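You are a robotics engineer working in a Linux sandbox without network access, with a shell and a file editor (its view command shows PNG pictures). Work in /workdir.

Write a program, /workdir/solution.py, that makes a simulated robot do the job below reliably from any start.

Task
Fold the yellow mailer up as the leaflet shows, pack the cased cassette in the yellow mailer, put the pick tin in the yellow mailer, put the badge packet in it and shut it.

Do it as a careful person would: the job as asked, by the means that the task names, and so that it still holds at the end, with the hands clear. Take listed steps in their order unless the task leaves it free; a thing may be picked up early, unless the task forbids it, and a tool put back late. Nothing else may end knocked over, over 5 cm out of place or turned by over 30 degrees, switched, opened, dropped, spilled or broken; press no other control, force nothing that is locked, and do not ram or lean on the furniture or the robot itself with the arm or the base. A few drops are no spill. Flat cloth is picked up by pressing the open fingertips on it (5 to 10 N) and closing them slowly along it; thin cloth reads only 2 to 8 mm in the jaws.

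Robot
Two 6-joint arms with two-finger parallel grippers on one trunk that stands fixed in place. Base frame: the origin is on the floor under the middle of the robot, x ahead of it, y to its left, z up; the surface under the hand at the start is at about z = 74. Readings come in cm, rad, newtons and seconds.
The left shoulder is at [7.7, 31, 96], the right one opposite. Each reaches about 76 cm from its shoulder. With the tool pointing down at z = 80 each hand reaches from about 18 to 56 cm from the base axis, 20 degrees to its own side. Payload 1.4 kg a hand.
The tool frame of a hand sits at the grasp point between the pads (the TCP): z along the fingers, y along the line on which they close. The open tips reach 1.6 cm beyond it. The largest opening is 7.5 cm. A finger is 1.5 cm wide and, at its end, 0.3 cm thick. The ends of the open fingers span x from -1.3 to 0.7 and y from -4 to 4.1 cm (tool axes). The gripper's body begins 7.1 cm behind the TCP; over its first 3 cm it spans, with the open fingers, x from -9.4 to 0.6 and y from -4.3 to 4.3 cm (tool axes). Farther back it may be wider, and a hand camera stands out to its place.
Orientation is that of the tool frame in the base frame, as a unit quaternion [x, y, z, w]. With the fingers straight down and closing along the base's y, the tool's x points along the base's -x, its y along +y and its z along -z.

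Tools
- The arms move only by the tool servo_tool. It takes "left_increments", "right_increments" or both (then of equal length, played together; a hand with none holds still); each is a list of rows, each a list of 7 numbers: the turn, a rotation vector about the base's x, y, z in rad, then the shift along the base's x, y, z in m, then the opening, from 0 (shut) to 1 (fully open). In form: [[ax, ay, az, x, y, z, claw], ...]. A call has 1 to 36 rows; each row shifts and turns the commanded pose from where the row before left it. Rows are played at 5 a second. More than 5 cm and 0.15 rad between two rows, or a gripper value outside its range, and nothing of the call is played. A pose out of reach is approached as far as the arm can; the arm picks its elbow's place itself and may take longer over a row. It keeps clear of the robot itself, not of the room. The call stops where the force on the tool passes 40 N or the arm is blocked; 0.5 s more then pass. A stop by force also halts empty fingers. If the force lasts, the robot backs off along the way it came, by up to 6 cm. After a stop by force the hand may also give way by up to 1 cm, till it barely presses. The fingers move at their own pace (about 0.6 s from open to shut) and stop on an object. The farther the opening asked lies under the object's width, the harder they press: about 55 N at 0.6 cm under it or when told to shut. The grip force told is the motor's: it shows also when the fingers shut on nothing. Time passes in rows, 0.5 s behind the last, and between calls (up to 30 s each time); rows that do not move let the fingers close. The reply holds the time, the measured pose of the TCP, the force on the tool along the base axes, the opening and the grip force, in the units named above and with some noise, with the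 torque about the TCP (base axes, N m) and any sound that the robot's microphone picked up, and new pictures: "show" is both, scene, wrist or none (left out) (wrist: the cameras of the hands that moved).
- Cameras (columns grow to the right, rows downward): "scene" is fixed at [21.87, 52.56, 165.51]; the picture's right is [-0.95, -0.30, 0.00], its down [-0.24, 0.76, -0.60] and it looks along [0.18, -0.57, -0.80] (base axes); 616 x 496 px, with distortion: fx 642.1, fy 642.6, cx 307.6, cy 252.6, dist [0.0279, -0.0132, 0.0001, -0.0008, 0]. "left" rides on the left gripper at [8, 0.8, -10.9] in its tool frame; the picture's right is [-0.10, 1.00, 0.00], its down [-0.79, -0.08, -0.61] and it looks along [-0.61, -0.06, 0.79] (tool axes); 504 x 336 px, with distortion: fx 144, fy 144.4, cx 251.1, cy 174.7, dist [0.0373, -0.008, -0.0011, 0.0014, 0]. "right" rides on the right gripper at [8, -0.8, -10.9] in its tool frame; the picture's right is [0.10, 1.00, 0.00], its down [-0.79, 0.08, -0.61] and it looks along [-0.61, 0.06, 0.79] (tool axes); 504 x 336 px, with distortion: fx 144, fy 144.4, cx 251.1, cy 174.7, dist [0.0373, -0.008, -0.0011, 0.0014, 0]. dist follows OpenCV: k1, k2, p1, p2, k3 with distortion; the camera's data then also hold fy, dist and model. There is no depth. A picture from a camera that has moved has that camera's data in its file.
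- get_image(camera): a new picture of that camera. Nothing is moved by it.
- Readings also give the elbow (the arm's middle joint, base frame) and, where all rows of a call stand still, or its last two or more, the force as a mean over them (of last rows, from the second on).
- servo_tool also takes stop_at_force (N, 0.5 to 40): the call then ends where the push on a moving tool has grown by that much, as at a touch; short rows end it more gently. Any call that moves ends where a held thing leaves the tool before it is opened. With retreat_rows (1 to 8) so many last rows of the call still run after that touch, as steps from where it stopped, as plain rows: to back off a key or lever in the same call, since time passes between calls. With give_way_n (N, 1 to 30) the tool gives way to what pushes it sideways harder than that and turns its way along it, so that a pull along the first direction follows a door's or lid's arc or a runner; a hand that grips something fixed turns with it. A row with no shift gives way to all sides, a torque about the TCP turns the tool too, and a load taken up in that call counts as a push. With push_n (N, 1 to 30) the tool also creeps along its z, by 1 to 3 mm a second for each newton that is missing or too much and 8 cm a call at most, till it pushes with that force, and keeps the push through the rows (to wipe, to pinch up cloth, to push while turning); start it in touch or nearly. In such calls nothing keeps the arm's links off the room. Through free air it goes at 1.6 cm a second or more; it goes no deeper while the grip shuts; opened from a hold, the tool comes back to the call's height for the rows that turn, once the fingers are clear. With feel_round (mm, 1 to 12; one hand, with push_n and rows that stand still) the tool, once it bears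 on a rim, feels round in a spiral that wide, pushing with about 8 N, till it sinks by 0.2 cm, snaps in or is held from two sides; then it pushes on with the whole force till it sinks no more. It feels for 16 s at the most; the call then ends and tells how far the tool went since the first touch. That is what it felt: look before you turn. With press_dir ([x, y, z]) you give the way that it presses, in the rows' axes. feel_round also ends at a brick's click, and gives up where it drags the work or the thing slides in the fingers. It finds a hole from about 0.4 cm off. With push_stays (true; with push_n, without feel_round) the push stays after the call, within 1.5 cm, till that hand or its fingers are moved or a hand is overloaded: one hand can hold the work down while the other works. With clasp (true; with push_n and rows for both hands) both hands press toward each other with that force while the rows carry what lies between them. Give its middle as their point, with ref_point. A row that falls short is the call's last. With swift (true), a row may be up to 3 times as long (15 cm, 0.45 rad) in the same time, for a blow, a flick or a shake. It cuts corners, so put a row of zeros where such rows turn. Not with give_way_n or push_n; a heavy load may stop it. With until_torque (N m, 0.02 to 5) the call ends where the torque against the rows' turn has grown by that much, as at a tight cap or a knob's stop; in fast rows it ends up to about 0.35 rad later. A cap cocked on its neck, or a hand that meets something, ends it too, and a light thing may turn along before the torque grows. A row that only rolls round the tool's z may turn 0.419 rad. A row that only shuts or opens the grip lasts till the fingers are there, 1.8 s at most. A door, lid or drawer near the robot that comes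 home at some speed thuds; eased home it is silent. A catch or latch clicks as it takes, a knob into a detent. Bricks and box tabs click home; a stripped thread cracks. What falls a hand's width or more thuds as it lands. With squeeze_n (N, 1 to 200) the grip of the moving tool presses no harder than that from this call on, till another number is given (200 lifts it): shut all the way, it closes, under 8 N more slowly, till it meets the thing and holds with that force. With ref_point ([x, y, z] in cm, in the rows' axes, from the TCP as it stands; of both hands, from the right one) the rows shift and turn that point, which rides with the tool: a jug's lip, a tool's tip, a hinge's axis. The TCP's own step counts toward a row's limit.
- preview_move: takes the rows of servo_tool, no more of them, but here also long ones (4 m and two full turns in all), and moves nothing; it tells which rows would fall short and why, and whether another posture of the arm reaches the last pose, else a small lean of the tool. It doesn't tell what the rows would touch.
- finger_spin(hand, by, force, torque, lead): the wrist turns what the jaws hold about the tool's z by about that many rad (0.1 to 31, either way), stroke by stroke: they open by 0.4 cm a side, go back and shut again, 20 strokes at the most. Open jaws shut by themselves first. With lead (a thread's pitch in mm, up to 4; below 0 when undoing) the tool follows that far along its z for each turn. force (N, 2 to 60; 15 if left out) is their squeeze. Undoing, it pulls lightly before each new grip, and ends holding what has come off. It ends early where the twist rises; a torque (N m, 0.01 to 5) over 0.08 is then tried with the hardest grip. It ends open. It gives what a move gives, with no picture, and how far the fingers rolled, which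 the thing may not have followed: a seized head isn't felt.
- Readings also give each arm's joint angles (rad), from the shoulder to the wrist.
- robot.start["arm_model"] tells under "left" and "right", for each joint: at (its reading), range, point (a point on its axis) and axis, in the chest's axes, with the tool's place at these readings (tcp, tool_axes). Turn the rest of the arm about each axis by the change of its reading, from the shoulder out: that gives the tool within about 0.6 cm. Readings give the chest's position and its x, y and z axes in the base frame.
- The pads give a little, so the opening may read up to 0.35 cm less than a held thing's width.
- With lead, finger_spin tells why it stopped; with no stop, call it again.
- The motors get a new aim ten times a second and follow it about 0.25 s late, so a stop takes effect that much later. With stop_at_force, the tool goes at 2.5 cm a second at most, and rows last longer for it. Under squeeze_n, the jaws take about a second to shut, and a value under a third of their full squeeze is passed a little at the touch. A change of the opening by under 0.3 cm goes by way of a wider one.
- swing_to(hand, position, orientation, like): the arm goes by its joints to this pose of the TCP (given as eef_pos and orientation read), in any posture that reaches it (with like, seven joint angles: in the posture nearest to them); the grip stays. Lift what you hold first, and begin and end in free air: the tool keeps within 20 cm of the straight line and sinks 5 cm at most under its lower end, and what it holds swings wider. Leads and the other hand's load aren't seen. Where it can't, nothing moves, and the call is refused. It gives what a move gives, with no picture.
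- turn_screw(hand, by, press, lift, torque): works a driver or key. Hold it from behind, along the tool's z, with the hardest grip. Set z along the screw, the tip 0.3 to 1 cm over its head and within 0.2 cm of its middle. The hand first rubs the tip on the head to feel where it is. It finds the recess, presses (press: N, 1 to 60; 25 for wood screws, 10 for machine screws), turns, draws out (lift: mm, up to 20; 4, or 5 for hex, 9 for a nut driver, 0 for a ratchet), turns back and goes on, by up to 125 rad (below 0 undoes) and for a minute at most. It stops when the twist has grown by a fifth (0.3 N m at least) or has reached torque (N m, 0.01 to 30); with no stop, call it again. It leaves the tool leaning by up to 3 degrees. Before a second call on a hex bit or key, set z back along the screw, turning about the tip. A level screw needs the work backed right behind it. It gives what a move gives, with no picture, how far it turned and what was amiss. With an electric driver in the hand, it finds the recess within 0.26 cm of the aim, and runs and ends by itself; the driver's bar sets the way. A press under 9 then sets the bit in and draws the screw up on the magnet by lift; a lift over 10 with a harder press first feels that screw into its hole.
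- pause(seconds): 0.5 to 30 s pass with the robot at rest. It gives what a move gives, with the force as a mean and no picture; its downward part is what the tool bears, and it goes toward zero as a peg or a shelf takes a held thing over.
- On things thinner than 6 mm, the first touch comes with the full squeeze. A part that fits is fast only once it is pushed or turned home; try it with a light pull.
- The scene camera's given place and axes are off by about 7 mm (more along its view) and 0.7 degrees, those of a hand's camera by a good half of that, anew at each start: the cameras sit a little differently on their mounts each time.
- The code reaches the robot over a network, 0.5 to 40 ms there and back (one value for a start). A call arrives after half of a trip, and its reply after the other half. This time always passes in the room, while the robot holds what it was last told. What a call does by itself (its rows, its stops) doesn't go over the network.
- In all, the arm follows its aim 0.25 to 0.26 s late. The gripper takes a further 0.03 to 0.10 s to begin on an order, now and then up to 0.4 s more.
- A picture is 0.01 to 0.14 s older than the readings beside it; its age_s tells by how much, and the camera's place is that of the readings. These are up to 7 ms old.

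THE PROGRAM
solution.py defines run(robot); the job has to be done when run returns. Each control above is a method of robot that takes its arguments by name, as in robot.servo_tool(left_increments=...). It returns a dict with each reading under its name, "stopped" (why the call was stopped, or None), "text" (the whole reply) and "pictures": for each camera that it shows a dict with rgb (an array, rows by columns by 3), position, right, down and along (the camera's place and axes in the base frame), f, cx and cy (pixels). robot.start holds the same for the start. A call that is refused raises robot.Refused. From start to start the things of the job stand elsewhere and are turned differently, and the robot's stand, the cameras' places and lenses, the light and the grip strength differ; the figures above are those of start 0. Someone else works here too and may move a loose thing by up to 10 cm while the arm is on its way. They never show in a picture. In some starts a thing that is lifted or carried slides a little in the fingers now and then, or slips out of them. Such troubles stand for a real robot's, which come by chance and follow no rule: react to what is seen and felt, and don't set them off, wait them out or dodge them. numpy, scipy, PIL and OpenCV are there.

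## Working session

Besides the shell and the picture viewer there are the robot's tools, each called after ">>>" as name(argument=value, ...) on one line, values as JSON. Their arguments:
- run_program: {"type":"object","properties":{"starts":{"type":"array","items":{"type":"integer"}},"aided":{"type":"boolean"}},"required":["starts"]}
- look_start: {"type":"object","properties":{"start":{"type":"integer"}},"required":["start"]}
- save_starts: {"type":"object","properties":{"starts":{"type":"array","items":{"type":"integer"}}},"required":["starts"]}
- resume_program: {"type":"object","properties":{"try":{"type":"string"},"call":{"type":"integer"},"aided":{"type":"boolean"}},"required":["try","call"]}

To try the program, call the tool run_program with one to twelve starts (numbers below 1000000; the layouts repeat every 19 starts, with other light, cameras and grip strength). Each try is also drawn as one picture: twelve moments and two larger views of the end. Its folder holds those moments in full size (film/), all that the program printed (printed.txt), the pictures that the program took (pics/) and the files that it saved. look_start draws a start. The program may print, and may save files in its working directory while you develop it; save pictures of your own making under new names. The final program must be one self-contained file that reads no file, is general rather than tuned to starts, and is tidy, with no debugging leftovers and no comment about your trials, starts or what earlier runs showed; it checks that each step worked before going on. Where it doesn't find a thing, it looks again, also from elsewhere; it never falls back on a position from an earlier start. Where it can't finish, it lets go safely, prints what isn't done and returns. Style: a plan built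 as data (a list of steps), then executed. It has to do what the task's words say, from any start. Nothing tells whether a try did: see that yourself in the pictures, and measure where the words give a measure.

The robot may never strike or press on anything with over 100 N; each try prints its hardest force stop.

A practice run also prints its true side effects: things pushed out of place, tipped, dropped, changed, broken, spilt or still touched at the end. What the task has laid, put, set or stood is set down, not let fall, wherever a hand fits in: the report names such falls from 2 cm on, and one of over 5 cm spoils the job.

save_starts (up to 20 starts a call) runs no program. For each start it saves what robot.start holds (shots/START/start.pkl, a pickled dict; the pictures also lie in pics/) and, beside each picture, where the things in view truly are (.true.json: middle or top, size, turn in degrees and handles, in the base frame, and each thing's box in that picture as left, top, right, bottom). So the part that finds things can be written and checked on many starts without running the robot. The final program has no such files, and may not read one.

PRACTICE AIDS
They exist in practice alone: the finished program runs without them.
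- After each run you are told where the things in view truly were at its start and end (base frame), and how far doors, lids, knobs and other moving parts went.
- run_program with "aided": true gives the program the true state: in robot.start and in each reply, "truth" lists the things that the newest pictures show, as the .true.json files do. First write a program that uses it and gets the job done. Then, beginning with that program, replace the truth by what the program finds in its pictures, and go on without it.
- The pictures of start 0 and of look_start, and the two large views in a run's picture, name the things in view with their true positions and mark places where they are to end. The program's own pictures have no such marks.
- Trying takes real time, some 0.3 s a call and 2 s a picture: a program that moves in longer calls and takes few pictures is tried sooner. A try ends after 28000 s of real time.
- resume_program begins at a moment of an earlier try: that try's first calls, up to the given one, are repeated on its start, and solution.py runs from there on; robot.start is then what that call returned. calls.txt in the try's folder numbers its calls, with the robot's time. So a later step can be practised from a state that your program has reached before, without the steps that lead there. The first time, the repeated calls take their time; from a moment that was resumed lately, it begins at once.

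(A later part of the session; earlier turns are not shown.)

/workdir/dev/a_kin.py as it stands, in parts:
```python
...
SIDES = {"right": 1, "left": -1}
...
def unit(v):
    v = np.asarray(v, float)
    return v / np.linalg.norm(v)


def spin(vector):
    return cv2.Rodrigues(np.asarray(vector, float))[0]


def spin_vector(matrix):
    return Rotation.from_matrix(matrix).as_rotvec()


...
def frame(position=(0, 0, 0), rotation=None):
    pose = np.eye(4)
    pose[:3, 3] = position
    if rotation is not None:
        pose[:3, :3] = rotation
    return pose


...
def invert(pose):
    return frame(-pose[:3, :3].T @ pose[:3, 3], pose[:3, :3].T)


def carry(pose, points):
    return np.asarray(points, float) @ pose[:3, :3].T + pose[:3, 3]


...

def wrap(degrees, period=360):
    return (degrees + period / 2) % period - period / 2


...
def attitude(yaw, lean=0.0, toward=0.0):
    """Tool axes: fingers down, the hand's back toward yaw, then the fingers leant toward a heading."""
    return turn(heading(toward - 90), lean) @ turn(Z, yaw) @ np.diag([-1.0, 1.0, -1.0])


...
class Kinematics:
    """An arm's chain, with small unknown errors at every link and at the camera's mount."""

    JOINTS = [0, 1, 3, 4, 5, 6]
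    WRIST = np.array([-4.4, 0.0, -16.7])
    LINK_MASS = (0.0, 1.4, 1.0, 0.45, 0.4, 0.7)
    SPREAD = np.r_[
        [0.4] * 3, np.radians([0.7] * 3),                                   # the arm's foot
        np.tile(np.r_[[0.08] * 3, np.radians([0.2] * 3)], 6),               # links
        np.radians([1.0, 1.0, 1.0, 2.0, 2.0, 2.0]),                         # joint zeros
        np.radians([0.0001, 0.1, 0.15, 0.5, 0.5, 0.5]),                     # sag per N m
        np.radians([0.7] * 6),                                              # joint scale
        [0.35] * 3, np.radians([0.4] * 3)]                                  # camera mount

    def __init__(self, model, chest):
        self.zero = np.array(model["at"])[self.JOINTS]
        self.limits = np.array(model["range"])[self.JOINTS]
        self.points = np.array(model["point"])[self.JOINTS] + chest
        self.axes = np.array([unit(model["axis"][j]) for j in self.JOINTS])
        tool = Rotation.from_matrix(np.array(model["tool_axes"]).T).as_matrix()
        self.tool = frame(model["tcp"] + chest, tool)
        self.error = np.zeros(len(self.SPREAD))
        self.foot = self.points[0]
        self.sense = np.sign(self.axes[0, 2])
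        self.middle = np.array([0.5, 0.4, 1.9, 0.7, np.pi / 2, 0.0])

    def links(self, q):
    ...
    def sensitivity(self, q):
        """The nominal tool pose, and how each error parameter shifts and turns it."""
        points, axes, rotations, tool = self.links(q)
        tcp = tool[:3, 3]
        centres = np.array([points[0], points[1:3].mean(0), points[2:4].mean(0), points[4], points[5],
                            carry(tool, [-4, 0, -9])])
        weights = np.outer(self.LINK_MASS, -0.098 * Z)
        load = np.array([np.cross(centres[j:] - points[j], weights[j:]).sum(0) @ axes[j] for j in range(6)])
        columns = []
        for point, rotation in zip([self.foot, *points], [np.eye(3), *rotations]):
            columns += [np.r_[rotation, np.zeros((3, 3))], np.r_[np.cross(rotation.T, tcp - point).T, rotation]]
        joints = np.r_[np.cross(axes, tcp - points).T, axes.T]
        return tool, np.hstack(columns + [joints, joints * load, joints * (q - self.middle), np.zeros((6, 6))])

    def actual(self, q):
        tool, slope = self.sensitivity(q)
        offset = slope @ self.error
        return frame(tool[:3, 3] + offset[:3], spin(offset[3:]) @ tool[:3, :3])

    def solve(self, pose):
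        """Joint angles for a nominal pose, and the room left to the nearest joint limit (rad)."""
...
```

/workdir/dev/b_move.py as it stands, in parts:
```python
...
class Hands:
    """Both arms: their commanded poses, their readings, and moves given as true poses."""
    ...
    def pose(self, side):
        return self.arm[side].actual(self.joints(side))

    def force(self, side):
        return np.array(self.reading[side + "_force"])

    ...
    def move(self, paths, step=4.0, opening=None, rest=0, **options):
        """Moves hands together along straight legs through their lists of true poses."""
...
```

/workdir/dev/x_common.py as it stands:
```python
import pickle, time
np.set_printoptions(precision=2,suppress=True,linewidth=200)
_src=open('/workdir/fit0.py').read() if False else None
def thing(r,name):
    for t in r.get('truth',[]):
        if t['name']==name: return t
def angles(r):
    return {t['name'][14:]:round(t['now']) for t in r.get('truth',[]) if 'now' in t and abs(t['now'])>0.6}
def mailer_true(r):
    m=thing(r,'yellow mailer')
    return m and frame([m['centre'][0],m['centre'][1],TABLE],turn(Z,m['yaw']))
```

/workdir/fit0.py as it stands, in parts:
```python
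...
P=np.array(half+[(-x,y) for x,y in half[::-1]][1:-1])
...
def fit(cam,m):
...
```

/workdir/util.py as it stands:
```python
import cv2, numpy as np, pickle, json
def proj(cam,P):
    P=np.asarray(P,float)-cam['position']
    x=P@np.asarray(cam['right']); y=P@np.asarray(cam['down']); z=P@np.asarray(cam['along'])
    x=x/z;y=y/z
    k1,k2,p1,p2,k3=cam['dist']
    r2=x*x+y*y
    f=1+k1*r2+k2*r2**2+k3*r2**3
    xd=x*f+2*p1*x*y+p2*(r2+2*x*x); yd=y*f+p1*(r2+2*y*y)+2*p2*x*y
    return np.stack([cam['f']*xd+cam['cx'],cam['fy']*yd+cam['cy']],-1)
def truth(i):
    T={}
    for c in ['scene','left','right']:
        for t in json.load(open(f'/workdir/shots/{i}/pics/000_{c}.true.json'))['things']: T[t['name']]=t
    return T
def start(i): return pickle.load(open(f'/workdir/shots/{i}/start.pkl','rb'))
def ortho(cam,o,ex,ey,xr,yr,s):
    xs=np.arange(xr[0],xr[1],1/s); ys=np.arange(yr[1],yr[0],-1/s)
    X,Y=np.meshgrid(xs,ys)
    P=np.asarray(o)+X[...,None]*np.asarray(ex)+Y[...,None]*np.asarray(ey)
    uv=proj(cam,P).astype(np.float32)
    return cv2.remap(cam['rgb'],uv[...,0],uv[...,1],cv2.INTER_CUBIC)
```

>>> run_program(starts=[5,2,12,6], aided=true)

```text
start 5: the program ran to its end; ended at 124 s after 43 calls; force stops 0; side effects: none; picture: runs/004_start5/film.png
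truly, at the start (base frame, cm): yellow mailer middle [36.1, -8.6, 74.1], turned -93.0 degrees; cased cassette middle [34.6, -37.5, 77.4], turned -16.0 degrees; yellow mailer inside top [36.5, -8.6, 74.3], turned -93.0 degrees; pick tin middle [32.4, 27.2, 74.8], turned 105.0 degrees; badge packet middle [51.2, 19.6, 74.8], turned -42.0 degrees; yellow mailer left inner wall middle [37.1, 12.3, 74.1], turned to 0.0 degrees (shut 90.0, open 0.0); yellow mailer left wall top middle [36.9, 8.4, 74.1], turned to 0.0 degrees (shut 90.0, open 0.0); yellow mailer left front ear middle [27.2, 3.5, 74.1], turned to -0.0 degrees (shut 90.0, open 0.0); yellow mailer left outer wall middle [36.7, 4.4, 74.1], turned to -0.0 degrees (shut 90.0, open 0.0); yellow mailer right front ear middle [26.1, -19.8, 74.1], turned to -0.0 degrees (shut 90.0, open 0.0); yellow mailer front wall middle [26.6, -8.2, 74.1], turned to -0.0 degrees (shut 90.0, open 0.0); yellow mailer right outer wall middle [35.5, -21.6, 74.1], turned to -0.0 degrees (shut 90.0, open 0.0); yellow mailer left back ear middle [46.1, 2.6, 74.1], turned to 0.0 degrees (shut 90.0, open 0.0); yellow mailer right wall top middle [35.3, -25.6, 74.1], turned to 0.0 degrees (shut 90.0, open 0.0); yellow mailer right inner wall middle [35.1, -29.5, 74.1], turned to 0.0 degrees (shut 90.0, open 0.0); yellow mailer right back ear middle [44.9, -20.7, 74.1], turned to 0.0 degrees (shut 90.0, open 0.0)
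truly, at the end (base frame, cm): yellow mailer middle [36.1, -8.6, 74.1], turned -93.0 degrees; cased cassette middle [34.6, -37.5, 77.4], turned -16.0 degrees; yellow mailer inside top [36.5, -8.6, 74.3], turned -93.0 degrees; pick tin middle [32.4, 27.2, 74.8], turned 105.0 degrees; badge packet middle [51.2, 19.6, 74.8], turned -42.0 degrees; purple plug middle [33.4, 41.1, 74.6], turned 0.0 degrees; yellow mailer right inner wall middle [35.1, -29.5, 74.1], turned to 0.0 degrees (shut 90.0, open 0.0); yellow mailer right wall top middle [35.3, -25.6, 74.1], turned to 0.0 degrees (shut 90.0, open 0.0); yellow mailer right front ear middle [26.1, -19.8, 74.1], turned to -0.0 degrees (shut 90.0, open 0.0); yellow mailer right outer wall middle [35.5, -21.6, 74.1], turned to -0.0 degrees (shut 90.0, open 0.0); yellow mailer right back ear middle [44.9, -20.7, 74.1], turned to 0.0 degrees (shut 90.0, open 0.0); yellow mailer left inner wall middle [37.1, 12.3, 74.1], turned to 0.0 degrees (shut 90.0, open 0.0); yellow mailer front wall middle [26.6, -8.2, 74.1], turned to -0.0 degrees (shut 90.0, open 0.0); modular synthesiser middle [43.3, 61.5, 77.1], turned -90.0 degrees; yellow mailer left wall top middle [36.9, 8.4, 74.1], turned to 0.0 degrees (shut 90.0, open 0.0); yellow mailer right lid wing middle [54.5, -20.4, 74.1], turned to 0.0 degrees (shut 90.0, open 0.0)
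truly, parts that move: yellow mailer left inner wall turns from 90 (shut) to 0 (open) degrees: 0 at the start, 0 to 0 on the way, 0 at the end; yellow mailer left wall top turns from 90 (shut) to 0 (open) degrees: 0 at the start, 0 to 0 on the way, 0 at the end; yellow mailer left front ear turns from 90 (shut) to 0 (open) degrees: -0 at the start, -0 to -0 on the way, -0 at the end; yellow mailer left outer wall turns from 90 (shut) to 0 (open) degrees: -0 at the start, -0 to -0 on the way, -0 at the end; yellow mailer right front ear turns from 90 (shut) to 0 (open) degrees: -0 at the start, -0 to -0 on the way, -0 at the end; yellow mailer front wall turns from 90 (shut) to 0 (open) degrees: -0 at the start, -0 to -0 on the way, -0 at the end; yellow mailer right outer wall turns from 90 (shut) to 0 (open) degrees: -0 at the start, -0 to -0 on the way, -0 at the end; yellow mailer left back ear turns from 90 (shut) to 0 (open) degrees: 0 at the start, 0 to 0 on the way, 0 at the end

start 2: the program ran to its end; ended at 124 s after 43 calls; force stops 0; side effects: none; picture: runs/004_start2/film.png
truly, at the start (base frame, cm): yellow mailer middle [39.2, -10.0, 74.1], turned -94.0 degrees; cased cassette middle [56.4, -41.2, 77.4], turned 9.0 degrees; yellow mailer inside top [39.6, -10.0, 74.3], turned -94.0 degrees; pick tin middle [47.0, 20.6, 74.8], turned 130.0 degrees; badge packet middle [68.9, 9.6, 74.8], turned -46.0 degrees; red plug middle [34.4, 37.1, 74.6], turned 0.0 degrees; yellow plug middle [37.4, 36.8, 74.6], turned 0.0 degrees; yellow mailer right front ear middle [28.9, -20.9, 74.1], turned to -0.0 degrees (shut 90.0, open 0.0); yellow mailer front wall middle [29.7, -9.3, 74.1], turned to -0.0 degrees (shut 90.0, open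 0.0); blue plug middle [40.4, 32.7, 74.6], turned 0.0 degrees; yellow mailer right outer wall middle [38.2, -23.0, 74.1], turned to -0.0 degrees (shut 90.0, open 0.0); yellow mailer right wall top middle [37.9, -27.0, 74.1], turned to 0.0 degrees (shut 90.0, open 0.0); purple plug middle [43.4, 31.1, 74.6], turned 0.0 degrees; yellow mailer right inner wall middle [37.6, -30.9, 74.1], turned to 0.0 degrees (shut 90.0, open 0.0); yellow mailer left front ear middle [30.7, 2.3, 74.1], turned to -0.0 degrees (shut 90.0, open 0.0); yellow mailer right back ear middle [47.7, -22.3, 74.1], turned to 0.0 degrees (shut 90.0, open 0.0)
truly, at the end (base frame, cm): yellow mailer middle [39.2, -10.0, 74.1], turned -94.0 degrees; cased cassette middle [56.4, -41.2, 77.4], turned 9.0 degrees; yellow mailer inside top [39.6, -10.0, 74.3], turned -94.0 degrees; pick tin middle [47.0, 20.6, 74.8], turned 130.0 degrees; badge packet middle [68.9, 9.6, 74.8], turned -46.0 degrees; red plug middle [34.4, 37.1, 74.6], turned 0.0 degrees; yellow plug middle [37.4, 36.8, 74.6], turned 0.0 degrees; yellow mailer right inner wall middle [37.6, -30.9, 74.1], turned to 0.0 degrees (shut 90.0, open 0.0); blue plug middle [40.4, 32.7, 74.6], turned 0.0 degrees; yellow mailer right wall top middle [37.9, -27.0, 74.1], turned to 0.0 degrees (shut 90.0, open 0.0); yellow mailer right front ear middle [28.9, -20.9, 74.1], turned to -0.0 degrees (shut 90.0, open 0.0); purple plug middle [43.4, 31.1, 74.6], turned 0.0 degrees; yellow mailer right outer wall middle [38.2, -23.0, 74.1], turned to -0.0 degrees (shut 90.0, open 0.0); yellow mailer right back ear middle [47.7, -22.3, 74.1], turned to 0.0 degrees (shut 90.0, open 0.0); yellow mailer front wall middle [29.7, -9.3, 74.1], turned to -0.0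 degrees (shut 90.0, open 0.0); yellow mailer left inner wall middle [40.8, 10.8, 74.1], turned to 0.0 degrees (shut 90.0, open 0.0)
truly, parts that move: yellow mailer right front ear turns from 90 (shut) to 0 (open) degrees: -0 at the start, -0 to -0 on the way, -0 at the end; yellow mailer front wall turns from 90 (shut) to 0 (open) degrees: -0 at the start, -0 to -0 on the way, -0 at the end; yellow mailer right outer wall turns from 90 (shut) to 0 (open) degrees: -0 at the start, -0 to -0 on the way, -0 at the end; yellow mailer right wall top turns from 90 (shut) to 0 (open) degrees: 0 at the start, 0 to 0 on the way, 0 at the end; yellow mailer right inner wall turns from 90 (shut) to 0 (open) degrees: 0 at the start, 0 to 0 on the way, 0 at the end; yellow mailer left front ear turns from 90 (shut) to 0 (open) degrees: -0 at the start, -0 to -0 on the way, -0 at the end; yellow mailer right back ear turns from 90 (shut) to 0 (open) degrees: 0 at the start, 0 to 0 on the way, 0 at the end; yellow mailer back wall turns from 90 (shut) to 0 (open) degrees: -0 at the start, -0 to -0 on the way, -0 at the end

start 12: the program ran to its end; ended at 124 s after 43 calls; force stops 0; side effects: none; picture: runs/004_start12/film.png
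truly, at the start (base frame, cm): yellow mailer middle [34.1, -0.6, 74.1], turned -107.0 degrees; cased cassette middle [41.4, -32.4, 77.4], turned -41.0 degrees; yellow mailer inside top [34.5, -0.8, 74.3], turned -107.0 degrees; pick tin middle [59.6, 20.8, 74.8], turned 5.0 degrees; badge packet middle [48.0, 32.3, 74.8], turned 97.0 degrees; yellow mailer right outer wall middle [30.2, -13.1, 74.1], turned to -0.0 degrees (shut 90.0, open 0.0); yellow mailer right wall top middle [29.1, -16.9, 74.1], turned to 0.0 degrees (shut 90.0, open 0.0); yellow mailer right inner wall middle [27.9, -20.6, 74.1], turned to 0.0 degrees (shut 90.0, open 0.0); yellow mailer right back ear middle [39.6, -14.6, 74.1], turned to 0.0 degrees (shut 90.0, open 0.0); yellow mailer right front ear middle [21.7, -9.0, 74.1], turned to -0.0 degrees (shut 90.0, open 0.0); yellow mailer back wall middle [43.2, -3.5, 74.1], turned to -0.0 degrees (shut 90.0, open 0.0); yellow mailer front wall middle [25.0, 2.2, 74.1], turned to -0.0 degrees (shut 90.0, open 0.0); red plug middle [24.4, 52.1, 74.6], turned 0.0 degrees; yellow plug middle [27.4, 51.8, 74.6], turned 0.0 degrees; blue plug middle [30.4, 47.7, 74.6], turned 0.0 degrees; yellow mailer right lid wing middle [48.9, -16.7, 74.1], turned to 0.0 degrees (shut 90.0, open 0.0)
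truly, at the end (base frame, cm): yellow mailer middle [34.1, -0.6, 74.1], turned -107.0 degrees; cased cassette middle [41.4, -32.4, 77.4], turned -41.0 degrees; yellow mailer inside top [34.5, -0.8, 74.3], turned -107.0 degrees; pick tin middle [59.6, 20.8, 74.8], turned 5.0 degrees; badge packet middle [48.0, 32.3, 74.8], turned 97.0 degrees; purple plug middle [33.4, 46.1, 74.6], turned 0.0 degrees; blue plug middle [30.4, 47.7, 74.6], turned 0.0 degrees; yellow mailer right inner wall middle [27.9, -20.6, 74.1], turned to 0.0 degrees (shut 90.0, open 0.0); yellow plug middle [27.4, 51.8, 74.6], turned 0.0 degrees; red plug middle [24.4, 52.1, 74.6], turned 0.0 degrees; yellow mailer right wall top middle [29.1, -16.9, 74.1], turned to 0.0 degrees (shut 90.0, open 0.0); yellow mailer left inner wall middle [40.3, 19.3, 74.1], turned to 0.0 degrees (shut 90.0, open 0.0); yellow mailer right outer wall middle [30.2, -13.1, 74.1], turned to -0.0 degrees (shut 90.0, open 0.0); yellow mailer left front ear middle [28.6, 13.3, 74.1], turned to -0.0 degrees (shut 90.0, open 0.0); yellow mailer left wall top middle [39.1, 15.6, 74.1], turned to 0.0 degrees (shut 90.0, open 0.0); yellow mailer right back ear middle [39.6, -14.6, 74.1], turned to 0.0 degrees (shut 90.0, open 0.0)
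truly, parts that move: yellow mailer right outer wall turns from 90 (shut) to 0 (open) degrees: -0 at the start, -0 to -0 on the way, -0 at the end; yellow mailer right wall top turns from 90 (shut) to 0 (open) degrees: 0 at the start, 0 to 0 on the way, 0 at the end; yellow mailer right inner wall turns from 90 (shut) to 0 (open) degrees: 0 at the start, 0 to 0 on the way, 0 at the end; yellow mailer right back ear turns from 90 (shut) to 0 (open) degrees: 0 at the start, 0 to 0 on the way, 0 at the end; yellow mailer right front ear turns from 90 (shut) to 0 (open) degrees: -0 at the start, -0 to -0 on the way, -0 at the end; yellow mailer back wall turns from 90 (shut) to 0 (open) degrees: -0 at the start, -0 to -0 on the way, -0 at the end; yellow mailer front wall turns from 90 (shut) to 0 (open) degrees: -0 at the start, -0 to -0 on the way, -0 at the end; yellow mailer right lid wing turns from 90 (shut) to 0 (open) degrees: 0 at the start, 0 to 0 on the way, 0 at the end

start 6: the program ran to its end; ended at 123 s after 43 calls; force stops 0; side effects: none; picture: runs/004_start6/film.png
truly, at the start (base frame, cm): yellow mailer middle [32.6, -3.9, 74.1], turned -103.0 degrees; cased cassette middle [50.3, -36.3, 77.4], turned -44.0 degrees; yellow mailer inside top [33.0, -3.9, 74.3], turned -103.0 degrees; pick tin middle [27.3, 22.3, 74.8], turned -118.0 degrees; badge packet middle [37.1, 27.4, 74.8], turned -1.0 degrees; yellow mailer right outer wall middle [29.5, -16.5, 74.1], turned to -0.0 degrees (shut 90.0, open 0.0); yellow mailer right wall top middle [28.6, -20.4, 74.1], turned to 0.0 degrees (shut 90.0, open 0.0); yellow mailer right back ear middle [39.0, -17.4, 74.1], turned to 0.0 degrees (shut 90.0, open 0.0); yellow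 mailer right front ear middle [20.7, -13.0, 74.1], turned to -0.0 degrees (shut 90.0, open 0.0); yellow mailer left front ear middle [26.1, 9.7, 74.1], turned to -0.0 degrees (shut 90.0, open 0.0); yellow mailer left wall top middle [36.5, 12.7, 74.1], turned to 0.0 degrees (shut 90.0, open 0.0); yellow mailer right inner wall middle [27.7, -24.2, 74.1], turned to 0.0 degrees (shut 90.0, open 0.0); yellow mailer left outer wall middle [35.6, 8.8, 74.1], turned to -0.0 degrees (shut 90.0, open 0.0); yellow mailer back wall middle [41.9, -6.1, 74.1], turned to -0.0 degrees (shut 90.0, open 0.0); yellow mailer left inner wall middle [37.4, 16.5, 74.1], turned to 0.0 degrees (shut 90.0, open 0.0); yellow mailer front wall middle [23.3, -1.6, 74.1], turned to -0.0 degrees (shut 90.0, open 0.0)
truly, at the end (base frame, cm): yellow mailer middle [32.6, -3.9, 74.1], turned -103.0 degrees; cased cassette middle [50.3, -36.3, 77.4], turned -44.0 degrees; yellow mailer inside top [33.0, -3.9, 74.3], turned -103.0 degrees; pick tin middle [27.3, 22.3, 74.8], turned -118.0 degrees; badge packet middle [37.1, 27.4, 74.8], turned -1.0 degrees; purple plug middle [28.4, 41.1, 74.6], turned 0.0 degrees; yellow mailer right inner wall middle [27.7, -24.2, 74.1], turned to 0.0 degrees (shut 90.0, open 0.0); yellow mailer right wall top middle [28.6, -20.4, 74.1], turned to 0.0 degrees (shut 90.0, open 0.0); yellow mailer right outer wall middle [29.5, -16.5, 74.1], turned to -0.0 degrees (shut 90.0, open 0.0); yellow mailer right back ear middle [39.0, -17.4, 74.1], turned to 0.0 degrees (shut 90.0, open 0.0); yellow mailer left inner wall middle [37.4, 16.5, 74.1], turned to 0.0 degrees (shut 90.0, open 0.0); yellow mailer right front ear middle [20.7, -13.0, 74.1], turned to -0.0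 degrees (shut 90.0, open 0.0); yellow mailer left wall top middle [36.5, 12.7, 74.1], turned to 0.0 degrees (shut 90.0, open 0.0); yellow mailer left front ear middle [26.1, 9.7, 74.1], turned to -0.0 degrees (shut 90.0, open 0.0); modular synthesiser middle [38.3, 61.5, 77.1], turned -90.0 degrees; yellow mailer right lid wing middle [48.4, -18.9, 74.1], turned to 0.0 degrees (shut 90.0, open 0.0)
truly, parts that move: yellow mailer right outer wall turns from 90 (shut) to 0 (open) degrees: -0 at the start, -0 to -0 on the way, -0 at the end; yellow mailer right wall top turns from 90 (shut) to 0 (open) degrees: 0 at the start, 0 to 0 on the way, 0 at the end; yellow mailer right back ear turns from 90 (shut) to 0 (open) degrees: 0 at the start, 0 to 0 on the way, 0 at the end; yellow mailer right front ear turns from 90 (shut) to 0 (open) degrees: -0 at the start, -0 to -0 on the way, -0 at the end; yellow mailer left front ear turns from 90 (shut) to 0 (open) degrees: -0 at the start, -0 to -0 on the way, -0 at the end; yellow mailer left wall top turns from 90 (shut) to 0 (open) degrees: 0 at the start, 0 to 0 on the way, 0 at the end; yellow mailer right inner wall turns from 90 (shut) to 0 (open) degrees: 0 at the start, 0 to 0 on the way, 0 at the end; yellow mailer left outer wall turns from 90 (shut) to 0 (open) degrees: -0 at the start, -0 to -0 on the way, -0 at the end
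```

```bash
cd /workdir; ls runs; tail -qn1 runs/*/calls.txt
```

```text
002_start0
003_start11
004_start12
004_start2
004_start5
004_start6
2 2.7 s preview_move
51 132.6 s servo_tool
43 124.4 s servo_tool
43 123.5 s servo_tool
43 123.7 s servo_tool
43 122.9 s servo_tool
```

```bash
cd /workdir; cat > cal2.py <<'E'
import fit0, pickle
exec(open('dev/a_kin.py').read())
D={}
for s in (5,2,12,6):
    S,LOG=pickle.load(open(f'runs/004_start{s}/log.pkl','rb'))
    m=[t for t in S['truth'] if t['name']=='yellow mailer'][0]
    for h,cmd,q0,r in LOG:
        K=Kinematics(S['arm_model'][h],np.array(S['chest position']))
        q=np.array(r[h+'_joint angles'])[K.JOINTS]
        cam=r['pictures'][h]; f=fit0.fit(cam,m); Ct=None
        C=frame(cam['position'],Rotation.from_matrix(np.array([cam['right'],cam['down'],cam['along']]).T).as_matrix())
        if f and f[2]<0.3 and f[1]>130:
            Ct=frame(C[:3,3]+f[0][:3],spin(f[0][3:])@C[:3,:3])
        D.setdefault((s,h),[K.__dict__,[]])[1].append((q,K.solve(cmd)[0],q0,C,Ct))
pickle.dump(D,open('cal2.pkl','wb'))
E
python3 cal2.py; cat > cal3.py <<'E'
import pickle
exec(open('dev/a_kin.py').read())
from scipy.optimize import minimize
np.set_printoptions(precision=2,suppress=True,linewidth=200)
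D=pickle.load(open('cal2.pkl','rb')); data=[]
for key,(kd,L) in D.items():
    K=Kinematics.__new__(Kinematics);K.__dict__=kd
    e=np.degrees([q-qc for q,qc,q0,C,Ct in L]); sg=np.sign([qc-q0 for q,qc,q0,C,Ct in L])
    print(key,'lag',(e*sg).mean(0),'mean',e.mean(0),'rest',(e-e.mean(0)-sg*(e*sg).mean(0)).std(0))
    A=[];b=[]
    for q,qc,q0,C,Ct in L:
        if Ct is None: continue
        T,J=K.sensitivity(q); J=J.copy(); d=T[:3,3]-C[:3,3]
        J[:3,-6:-3]=np.eye(3)@T[:3,:3]; J[:3,-3:]=np.cross(T[:3,:3].T,d).T; J[3:,-3:]=T[:3,:3]
        jj=J[:,42:48]
        J=np.c_[J,jj*np.sign(qc-q0),jj*(q-qc)]
        E=Ct@invert(C); A.append(J); b.append(np.r_[carry(E,T[:3,3])-T[:3,3],spin_vector(E[:3,:3])])
    data.append((np.array(A),np.array(b)))
names='footT footR linkT linkR zero123 zero456 sag23 sag456 scale camT camR lash123 lash456 soft nT nR'.split()
def sp(p):
    p=np.exp(p); r=np.radians
    return np.r_[[p[0]]*3,r([p[1]]*3),np.tile(np.r_[[p[2]]*3,r([p[3]]*3)],6),r([p[4]]*3+[p[5]]*3),r([p[6]]*3+[p[7]]*3),r([p[8]]*6),[p[9]]*3,r([p[10]]*3),r([p[11]]*3+[p[12]]*3),[p[13]]*6],np.r_[[p[14]]*3,r([p[15]]*3)]
def nll(p):
    s,n=sp(p);t=0
    for A,b in data:
        A=A.reshape(-1,A.shape[-1])*s; C=A@A.T+np.diag(np.tile(n**2,len(b))); L=np.linalg.cholesky(C); z=np.linalg.solve(L,b.ravel()); t+=z@z/2+np.log(np.diag(L)).sum()
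    return t
p=minimize(nll,np.log([.4,.7,.08,.2,1,2,.1,.5,.7,.35,.4,.1,.1,.3,.08,.15]),method='L-BFGS-B').x
print(dict(zip(names,np.exp(p).round(3).tolist())))
s,n=sp(p)
for k in (1,2,4,8,12):
    er=[]
    for A,b in data:
        a=A[:k].reshape(-1,A.shape[-1]); P=np.diag(s**2); x=P@a.T@np.linalg.solve(a@P@a.T+np.diag(np.tile(n**2,k)),b[:k].ravel())
        er+=list(b[k:]-A[k:]@x)
    er=np.array(er); print(k,np.sqrt((er**2).mean(0))*[1,1,1,57,57,57])
for A,b in data:
    a=A.reshape(-1,A.shape[-1]); x=P@a.T@np.linalg.solve(a@P@a.T+np.diag(np.tile(n**2,len(b))),b.ravel())
    print(len(b),np.degrees(x[42:48]),np.degrees(x[49:54]),np.degrees(x[54:60]),x[60:63],np.degrees(x[66:72]),x[72:])
E
python3 cal3.py
```

```text
(5, 'right') lag [-0.12 -0.18 -0.17 -0.18 -0.27 -0.25] mean [-0.1   0.2  -0.14  0.05 -0.08 -0.18] rest [0.13 0.32 0.2  0.2  0.21 0.17]
(5, 'left') lag [-0.1  -0.35 -0.2  -0.24 -0.27 -0.2 ] mean [-0.35 -0.02 -0.06  0.28 -0.2  -0.39] rest [0.21 0.3  0.33 0.34 0.2  0.26]
(2, 'right') lag [-0.19 -0.35 -0.22 -0.21 -0.19 -0.32] mean [-0.01  0.2  -0.16  0.15 -0.07 -0.24] rest [0.16 0.28 0.27 0.29 0.2  0.18]
(2, 'left') lag [-0.07 -0.35 -0.31 -0.37 -0.21 -0.12] mean [-0.17 -0.01 -0.05  0.07 -0.12 -0.22] rest [0.16 0.28 0.45 0.39 0.14 0.27]
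(12, 'right') lag [-0.16 -0.36 -0.19 -0.15 -0.14 -0.23] mean [-0.15  0.2  -0.05 -0.   -0.14 -0.21] rest [0.13 0.24 0.33 0.33 0.24 0.16]
(12, 'left') lag [-0.08 -0.33 -0.36 -0.29 -0.19 -0.26] mean [-0.13 -0.03 -0.12  0.27  0.01 -0.13] rest [0.17 0.32 0.32 0.31 0.18 0.14]
(6, 'right') lag [-0.12 -0.32 -0.19 -0.25 -0.23 -0.21] mean [-0.13  0.1  -0.11  0.13 -0.11 -0.21] rest [0.18 0.22 0.2  0.25 0.21 0.19]
(6, 'left') lag [-0.07 -0.36 -0.13 -0.04 -0.21 -0.19] mean [-0.23  0.3  -0.26  0.11 -0.15 -0.1 ] rest [0.15 0.46 0.39 0.46 0.16 0.21]
{'footT': 0.7, 'footR': 0.656, 'linkT': 0.159, 'linkR': 0.001, 'zero123': 0.455, 'zero456': 1.857, 'sag23': 0.0, 'sag456': 0.126, 'scale': 0.078, 'camT': 0.299, 'camR': 0.292, 'lash123': 0.059, 'lash456': 0.03, 'soft': 0.0, 'nT': 0.088, 'nR': 0.149}
1 [0.28 0.42 0.35 0.51 0.7  0.41]
2 [0.25 0.3  0.19 0.35 0.37 0.27]
4 [0.13 0.2  0.13 0.21 0.18 0.19]
8 [0.09 0.15 0.13 0.16 0.18 0.17]
12 [0.09 0.15 0.1  0.18 0.14 0.18]
18 [-0.24  0.36  0.19  0.84 -0.72  0.21] [ 0.    0.    0.08 -0.07  0.01] [-0.05  0.01 -0.02 -0.02  0.05 -0.07] [ 0.14  0.22 -0.18] [-0.12 -0.    0.02 -0.01 -0.02 -0.01] [ 0.  0.  0.  0. -0. -0.]
19 [ 0.13  0.18  0.02 -0.74  0.35  1.68] [0.   0.   0.08 0.07 0.  ] [-0.03  0.02 -0.   -0.03 -0.04 -0.06] [-0.32 -0.23 -0.32] [-0.07 -0.02 -0.    0.   -0.02 -0.01] [-0.  0.  0.  0.  0.  0.]
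18 [ 0.05  0.43  0.22  0.63  0.1  -3.03] [0.   0.   0.11 0.   0.  ] [-0.03  0.04 -0.04 -0.04  0.01 -0.05] [ 0.   -0.01 -0.53] [-0.1  -0.02 -0.01 -0.01 -0.02  0.01] [0. 0. 0. 0. 0. 0.]
20 [-0.32  0.22  0.24 -2.74 -1.97 -1.22] [ 0.    0.    0.08 -0.01  0.01] [-0.02  0.03 -0.04 -0.02  0.01 -0.01] [ 0.27  0.11 -0.38] [-0.06 -0.01 -0.02  0.   -0.04 -0.02] [ 0. -0.  0.  0.  0. -0.]
18 [0.21 0.6  0.37 1.13 1.4  2.77] [ 0.    0.    0.1  -0.02  0.  ] [-0.03  0.01  0.01 -0.05  0.03 -0.11] [0.19 0.08 0.03] [-0.1   0.   -0.01 -0.   -0.02 -0.01] [ 0. -0.  0.  0. -0.  0.]
20 [ 0.02  0.54 -0.03 -0.02  1.35  0.08] [0.   0.   0.07 0.12 0.  ] [-0.02  0.01  0.02 -0.04 -0.08 -0.11] [ 0.19  0.14 -0.53] [-0.02 -0.02  0.01  0.   -0.01 -0.03] [ 0.  0. -0.  0.  0.  0.]
18 [-0.02  0.37  0.25  1.17 -1.83 -3.93] [0.   0.   0.08 0.   0.  ] [-0.02  0.01 -0.01 -0.04  0.01 -0.09] [ 0.42 -0.11 -0.27] [-0.1   0.01 -0.01 -0.   -0.02 -0.01] [ 0. -0.  0.  0.  0.  0.]
19 [-0.23  0.44 -0.25 -4.35 -1.16  0.62] [0.   0.   0.05 0.04 0.  ] [-0.04 -0.01  0.   -0.02 -0.03 -0.04] [ 0.08 -0.11 -0.09] [-0.09  0.01  0.02  0.   -0.01 -0.03] [-0. -0.  0.  0.  0. -0.]
```

```bash
cd /workdir; python3 - <<'E'
s=open('dev/a_kin.py').read()
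a=s.index('    LINK_MASS'); b=s.index('    def __init__')
s=s[:a]+'''    SPREAD = np.r_[[0.6] * 3, np.radians([0.65] * 3),                       # the arm's foot
                   [0.14] * 18,                                             # link lengths
                   np.radians([0.45, 0.45, 0.45, 2.0, 2.0, 2.0]),           # joint zeros
                   [0.3] * 3, np.radians([0.35] * 3)]                       # camera mount

'''+s[b:]
a=s.index('        centres = '); b=s.index('    def actual')
s=s[:a]+'''        slope = np.zeros((6, len(self.SPREAD)))
        slope[:, :6] = lever(tcp - points[0])
        slope[:3, 6:24] = np.hstack(rotations)
        slope[:, 24:30] = np.r_[np.cross(axes, tcp - points).T, axes.T]
        return tool, slope

'''+s[b:]
s=s.replace("        self.foot = self.points[0]\n","").replace("        self.middle = np.array([0.5, 0.4, 1.9, 0.7, np.pi / 2, 0.0])\n","")
s=s.replace('''def wrap(''','''def lever(arm):
    """Maps a small shift and turn at one point to the shift and turn at another, this far from it."""
    matrix = np.eye(6)
    matrix[:3, 3:] = [[0, arm[2], -arm[1]], [-arm[2], 0, arm[0]], [arm[1], -arm[0], 0]]
    return matrix


def wrap(''')
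open('dev/a_kin.py','w').write(s)
E
cat > cal4.py <<'E'
import pickle
exec(open('dev/a_kin.py').read())
D=pickle.load(open('cal2.pkl','rb')); out={}
for key,(kd,L) in D.items():
    K=Kinematics.__new__(Kinematics);K.__dict__=kd; A=[];b=[]
    for q,qc,q0,C,Ct in L:
        if Ct is None: continue
        T,J=K.sensitivity(q); J[:,-6:]=lever(T[:3,3]-C[:3,3])@np.kron(np.eye(2),T[:3,:3])
        E=Ct@invert(C); A.append(J); b.append(np.r_[carry(E,T[:3,3])-T[:3,3],spin_vector(E[:3,:3])])
    a=np.vstack(A);P=np.diag(K.SPREAD**2);n=np.r_[[.09]*3,np.radians([.15]*3)]
    x=P@a.T@np.linalg.solve(a@P@a.T+np.diag(np.tile(n**2,len(b))),np.ravel(b)); out[key]=x.round(5).tolist()
    print(key,(np.ravel(b)-a@x).reshape(-1,6).std(0).round(3))
open('dev/x_cal.py','w').write('CAL='+repr(out)+'\n')
E
python3 cal4.py
cat > dev/x2.py <<'E'
def run(robot):
    H=Hands(robot); M=mailer_true(robot.start)
    for h in SIDES: H.arm[h].error=np.array(CAL[5,h])
    def P(x,y,z,yaw=0,lean=0,toward=0):
        # fingertip at mailer coords; yaw/toward measured from the mailer's +y
        R=M[:3,:3]@attitude(yaw+90,lean,toward+90); return frame(carry(M,[x,y,z])-1.6*R[:,2],R)
    def rep(tag,h='right'):
        T=H.pose(h); r=H.reading; m=thing(r,'yellow mailer')
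        print(tag,r['stopped'],carry(invert(M),carry(T,[0,0,1.6])),H.force(h),angles(r),m and (m['centre'],m['yaw'],m['tilt']))
    cam=robot.start['pictures']['scene']
    p=np.array([28,-30,100.])
    v=unit(p-cam['position'])
    z=unit(-Z+v*v[2])
    for y in (v,np.cross(v,z)):
        T=frame(p,np.c_[np.cross(y,z),y,z]); print(H.arm['right'].solve(T))
        for g in (1,0):
            H.move({'right':[T]},opening={'right':g},rest=3,show='both')
            pickle.dump(H.reading,open(f'g{int(H.reading["time_s"])}.pkl','wb'))
    H.move({'left':[P(-7,0,8,-60,15,-60)],'right':[P(4,-15,8,80)]},opening={'left':1,'right':0})
    H.move({'left':[P(-7,0,1.5,-60,0,-60)],'right':[P(4,-15,1.5,80)]},show='both');rep('l','left');rep('r')
    for k in range(8):
        H.move({'left':[P(-7,0,1.0-.25*k,-60,0,-60)],'right':[P(4,-15,1.0-.25*k,80)]},rest=2);rep('l','left');rep('r')
E
cat > mk.sh <<'E'
#!/bin/bash
cd /workdir; cat dev/a_kin.py dev/b_move.py dev/x_common.py dev/x_cal.py "$@" > solution.py
E
chmod +x mk.sh; ./mk.sh dev/x2.py
```

```text
(5, 'right') [0.056 0.104 0.08  0.002 0.002 0.003]
(5, 'left') [0.068 0.109 0.06  0.002 0.002 0.003]
(2, 'right') [0.054 0.146 0.079 0.003 0.003 0.002]
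(2, 'left') [0.102 0.101 0.106 0.002 0.002 0.004]
(12, 'right') [0.056 0.11  0.075 0.003 0.003 0.003]
(12, 'left') [0.066 0.074 0.055 0.002 0.003 0.004]
(6, 'right') [0.069 0.084 0.053 0.002 0.002 0.003]
(6, 'left') [0.087 0.101 0.078 0.002 0.002 0.003]
```

>>> run_program(starts=[5], aided=true)

```text
start 5: the program ran to its end; ended at 18 s after 14 calls; force stops 0; side effects: mailer is still touched; mailer left side is still touched; picture: runs/005_start5/film.png
truly, at the start (base frame, cm): yellow mailer middle [36.1, -8.6, 74.1], turned -93.0 degrees; cased cassette middle [34.6, -37.5, 77.4], turned -16.0 degrees; yellow mailer inside top [36.5, -8.6, 74.3], turned -93.0 degrees; pick tin middle [32.4, 27.2, 74.8], turned 105.0 degrees; badge packet middle [51.2, 19.6, 74.8], turned -42.0 degrees; yellow mailer left inner wall middle [37.1, 12.3, 74.1], turned to 0.0 degrees (shut 90.0, open 0.0); yellow mailer left wall top middle [36.9, 8.4, 74.1], turned to 0.0 degrees (shut 90.0, open 0.0); yellow mailer left front ear middle [27.2, 3.5, 74.1], turned to -0.0 degrees (shut 90.0, open 0.0); yellow mailer left outer wall middle [36.7, 4.4, 74.1], turned to -0.0 degrees (shut 90.0, open 0.0); yellow mailer right front ear middle [26.1, -19.8, 74.1], turned to -0.0 degrees (shut 90.0, open 0.0); yellow mailer front wall middle [26.6, -8.2, 74.1], turned to -0.0 degrees (shut 90.0, open 0.0); yellow mailer right outer wall middle [35.5, -21.6, 74.1], turned to -0.0 degrees (shut 90.0, open 0.0); yellow mailer left back ear middle [46.1, 2.6, 74.1], turned to 0.0 degrees (shut 90.0, open 0.0); yellow mailer right wall top middle [35.3, -25.6, 74.1], turned to 0.0 degrees (shut 90.0, open 0.0); yellow mailer right inner wall middle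 [35.1, -29.5, 74.1], turned to 0.0 degrees (shut 90.0, open 0.0); yellow mailer right back ear middle [44.9, -20.7, 74.1], turned to 0.0 degrees (shut 90.0, open 0.0)
truly, at the end (base frame, cm): yellow mailer middle [36.1, -8.6, 74.1], turned -93.0 degrees; cased cassette middle [34.6, -37.5, 77.4], turned -16.0 degrees; yellow mailer inside top [36.5, -8.6, 74.3], turned -93.0 degrees; pick tin middle [32.4, 27.2, 74.8], turned 105.0 degrees; badge packet middle [51.2, 19.6, 74.8], turned -42.0 degrees; yellow mailer left outer wall middle [36.7, 4.4, 74.1], turned to 0.0 degrees (shut 90.0, open 0.0); yellow mailer left front ear middle [27.2, 3.5, 74.1], turned to 0.0 degrees (shut 90.0, open 0.0); yellow mailer front wall middle [26.6, -8.2, 74.2], turned to -0.0 degrees (shut 90.0, open 0.0); yellow mailer left wall top middle [36.9, 8.4, 74.1], turned to -0.0 degrees (shut 90.0, open 0.0); yellow mailer left back ear middle [46.1, 2.6, 74.1], turned to 0.0 degrees (shut 90.0, open 0.0); yellow mailer back wall middle [45.7, -9.1, 74.1], turned to 0.0 degrees (shut 90.0, open 0.0); yellow mailer left inner wall middle [37.1, 12.3, 74.2], turned to -0.0 degrees (shut 90.0, open 0.0); yellow mailer left lid wing middle [55.5, 1.4, 74.1], turned to 0.0 degrees (shut 90.0, open 0.0); yellow mailer right front ear middle [26.1, -19.8, 74.2], turned to -0.0 degrees (shut 90.0, open 0.0); yellow mailer lid middle [55.0, -9.5, 74.2], turned to -0.0 degrees (shut 90.0, open 0.0); yellow mailer right outer wall middle [35.5, -21.6, 74.2], turned to -0.0 degrees (shut 90.0, open 0.0)
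truly, parts that move: yellow mailer left inner wall turns from 90 (shut) to 0 (open) degrees: 0 at the start, 0 to 0 on the way, -0 at the end; yellow mailer left wall top turns from 90 (shut) to 0 (open) degrees: 0 at the start, 0 to 0 on the way, -0 at the end; yellow mailer left front ear turns from 90 (shut) to 0 (open) degrees: -0 at the start, -0 to -0 on the way, 0 at the end; yellow mailer left outer wall turns from 90 (shut) to 0 (open) degrees: -0 at the start, -0 to -0 on the way, 0 at the end; yellow mailer right front ear turns from 90 (shut) to 0 (open) degrees: -0 at the start, -0 to -0 on the way, -0 at the end; yellow mailer front wall turns from 90 (shut) to 0 (open) degrees: -0 at the start, -0 to -0 on the way, -0 at the end; yellow mailer right outer wall turns from 90 (shut) to 0 (open) degrees: -0 at the start, -0 to -0 on the way, -0 at the end; yellow mailer left back ear turns from 90 (shut) to 0 (open) degrees: 0 at the start, 0 to 0 on the way, 0 at the end
(array([0.18, 0.32, 1.55, 1.78, 2.  , 0.91]), np.float64(-0.24005101708283005))
(array([ 0.35,  0.34,  1.63,  1.73,  1.91, -0.49]), np.float64(-0.19610137276141537))
l None [-7.18 -0.15  1.44] [-5.2  5.8  1.3] {} ([36.1, -8.6, 74.1], -93.0, 0)
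r None [ -7.29 -14.09   3.82] [-1.2 -1.4  1.2] {} ([36.1, -8.6, 74.1], -93.0, 0)
l None [-7.05 -0.07  1.24] [-1.6  2.2  1.3] {} ([36.1, -8.6, 74.1], -93.0, 0)
r None [ -7.29 -14.1    3.83] [-0.1  0.1  1.2] {} ([36.1, -8.6, 74.1], -93.0, 0)
l None [-7.07 -0.09  0.97] [-0.4  0.7 -0.1] {} ([36.1, -8.6, 74.1], -93.0, 0)
r None [ -7.26 -14.11   3.64] [ 1.  -0.5  0.5] {} ([36.1, -8.6, 74.1], -93.0, 0)
l None [-7.04 -0.06  0.72] [-0.6  0.6 -0.3] {} ([36.1, -8.6, 74.1], -93.0, 0)
r None [ -7.26 -14.11   3.64] [0.4 0.5 0. ] {} ([36.1, -8.6, 74.1], -93.0, 0)
l None [-6.91  0.07  0.6 ] [ 0.   0.5 -0.2] {} ([36.1, -8.6, 74.1], -93.0, 0)
r None [ -7.26 -14.11   3.64] [-0.2  0.4  1.6] {} ([36.1, -8.6, 74.1], -93.0, 0)
l None [-6.91  0.08  0.39] [ 0.3 -0.3  0.8] {} ([36.1, -8.6, 74.1], -93.0, 0)
r None [ -7.26 -14.11   3.64] [ 0.5 -0.2  1.3] {} ([36.1, -8.6, 74.1], -93.0, 0)
l None [-6.91  0.13  0.29] [ 0.3 -0.1  2. ] {} ([36.1, -8.6, 74.1], -93.0, 0)
r None [ -7.26 -14.11   3.64] [0.  0.1 0.8] {} ([36.1, -8.6, 74.1], -93.0, 0)
l None [-6.91  0.13  0.29] [-0.8  0.9  3. ] {} ([36.1, -8.6, 74.1], -93.0, 0)
r None [ -7.26 -14.11   3.64] [-0.1  0.3  1.2] {} ([36.1, -8.6, 74.1], -93.0, 0)
l None [-6.89  0.15  0.25] [-2.3  2.7  3.3] {} ([36.1, -8.6, 74.1], -93.0, 0)
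r None [ -7.26 -14.11   3.64] [-0.5 -0.2  0.5] {} ([36.1, -8.6, 74.1], -93.0, 0)
```

```bash
cd /workdir; ls runs/005_start5 runs/005_start5/pics | tr '\n' ' '; cat > mont.py <<'E'
import sys,cv2,numpy as np
# usage: mont.py out cols scale files...
out,cols,sc=sys.argv[1],int(sys.argv[2]),float(sys.argv[3]); ims=[]
for f in sys.argv[4:]:
    crop=None
    if ':' in f: f,c=f.split(':'); crop=list(map(int,c.split(',')))
    i=cv2.imread(f)
    if crop: i=i[crop[1]:crop[3],crop[0]:crop[2]]
    i=cv2.resize(i,None,fx=sc,fy=sc,interpolation=cv2.INTER_CUBIC if sc>1 else cv2.INTER_AREA)
    cv2.putText(i,f.split('/')[-1][:-4],(3,14),0,.5,(255,0,0),1); ims.append(i)
h=max(i.shape[0] for i in ims);w=max(i.shape[1] for i in ims)
ims=[np.pad(i,((0,h-i.shape[0]),(0,w-i.shape[1]),(0,0))) for i in ims]
while len(ims)%cols: ims.append(np.zeros_like(ims[0]))
cv2.imwrite(out,np.vstack([np.hstack(ims[k:k+cols]) for k in range(0,len(ims),cols)]))
E
p=runs/005_start5/pics; python3 mont.py v/a.png 3 1 $p/00[1-4]_scene.png $p/00[12]_right.png
```

```text
runs/005_start5: calls.txt film film.png g1.pkl g2.pkl g4.pkl g6.pkl pics printed.txt solution.py  runs/005_start5/pics: 000_left.json 000_left.png 000_right.json 000_right.png 000_scene.json 000_scene.png 001_right.json 001_right.png 001_scene.json 001_scene.png 002_right.json 002_right.png 002_scene.json 002_scene.png 003_right.json 003_right.png 003_scene.json 003_scene.png 004_right.json 004_right.png 004_scene.json 004_scene.png 006_left.json 006_left.png 006_right.json 006_right.png 006_scene.json 006_scene.png 
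```

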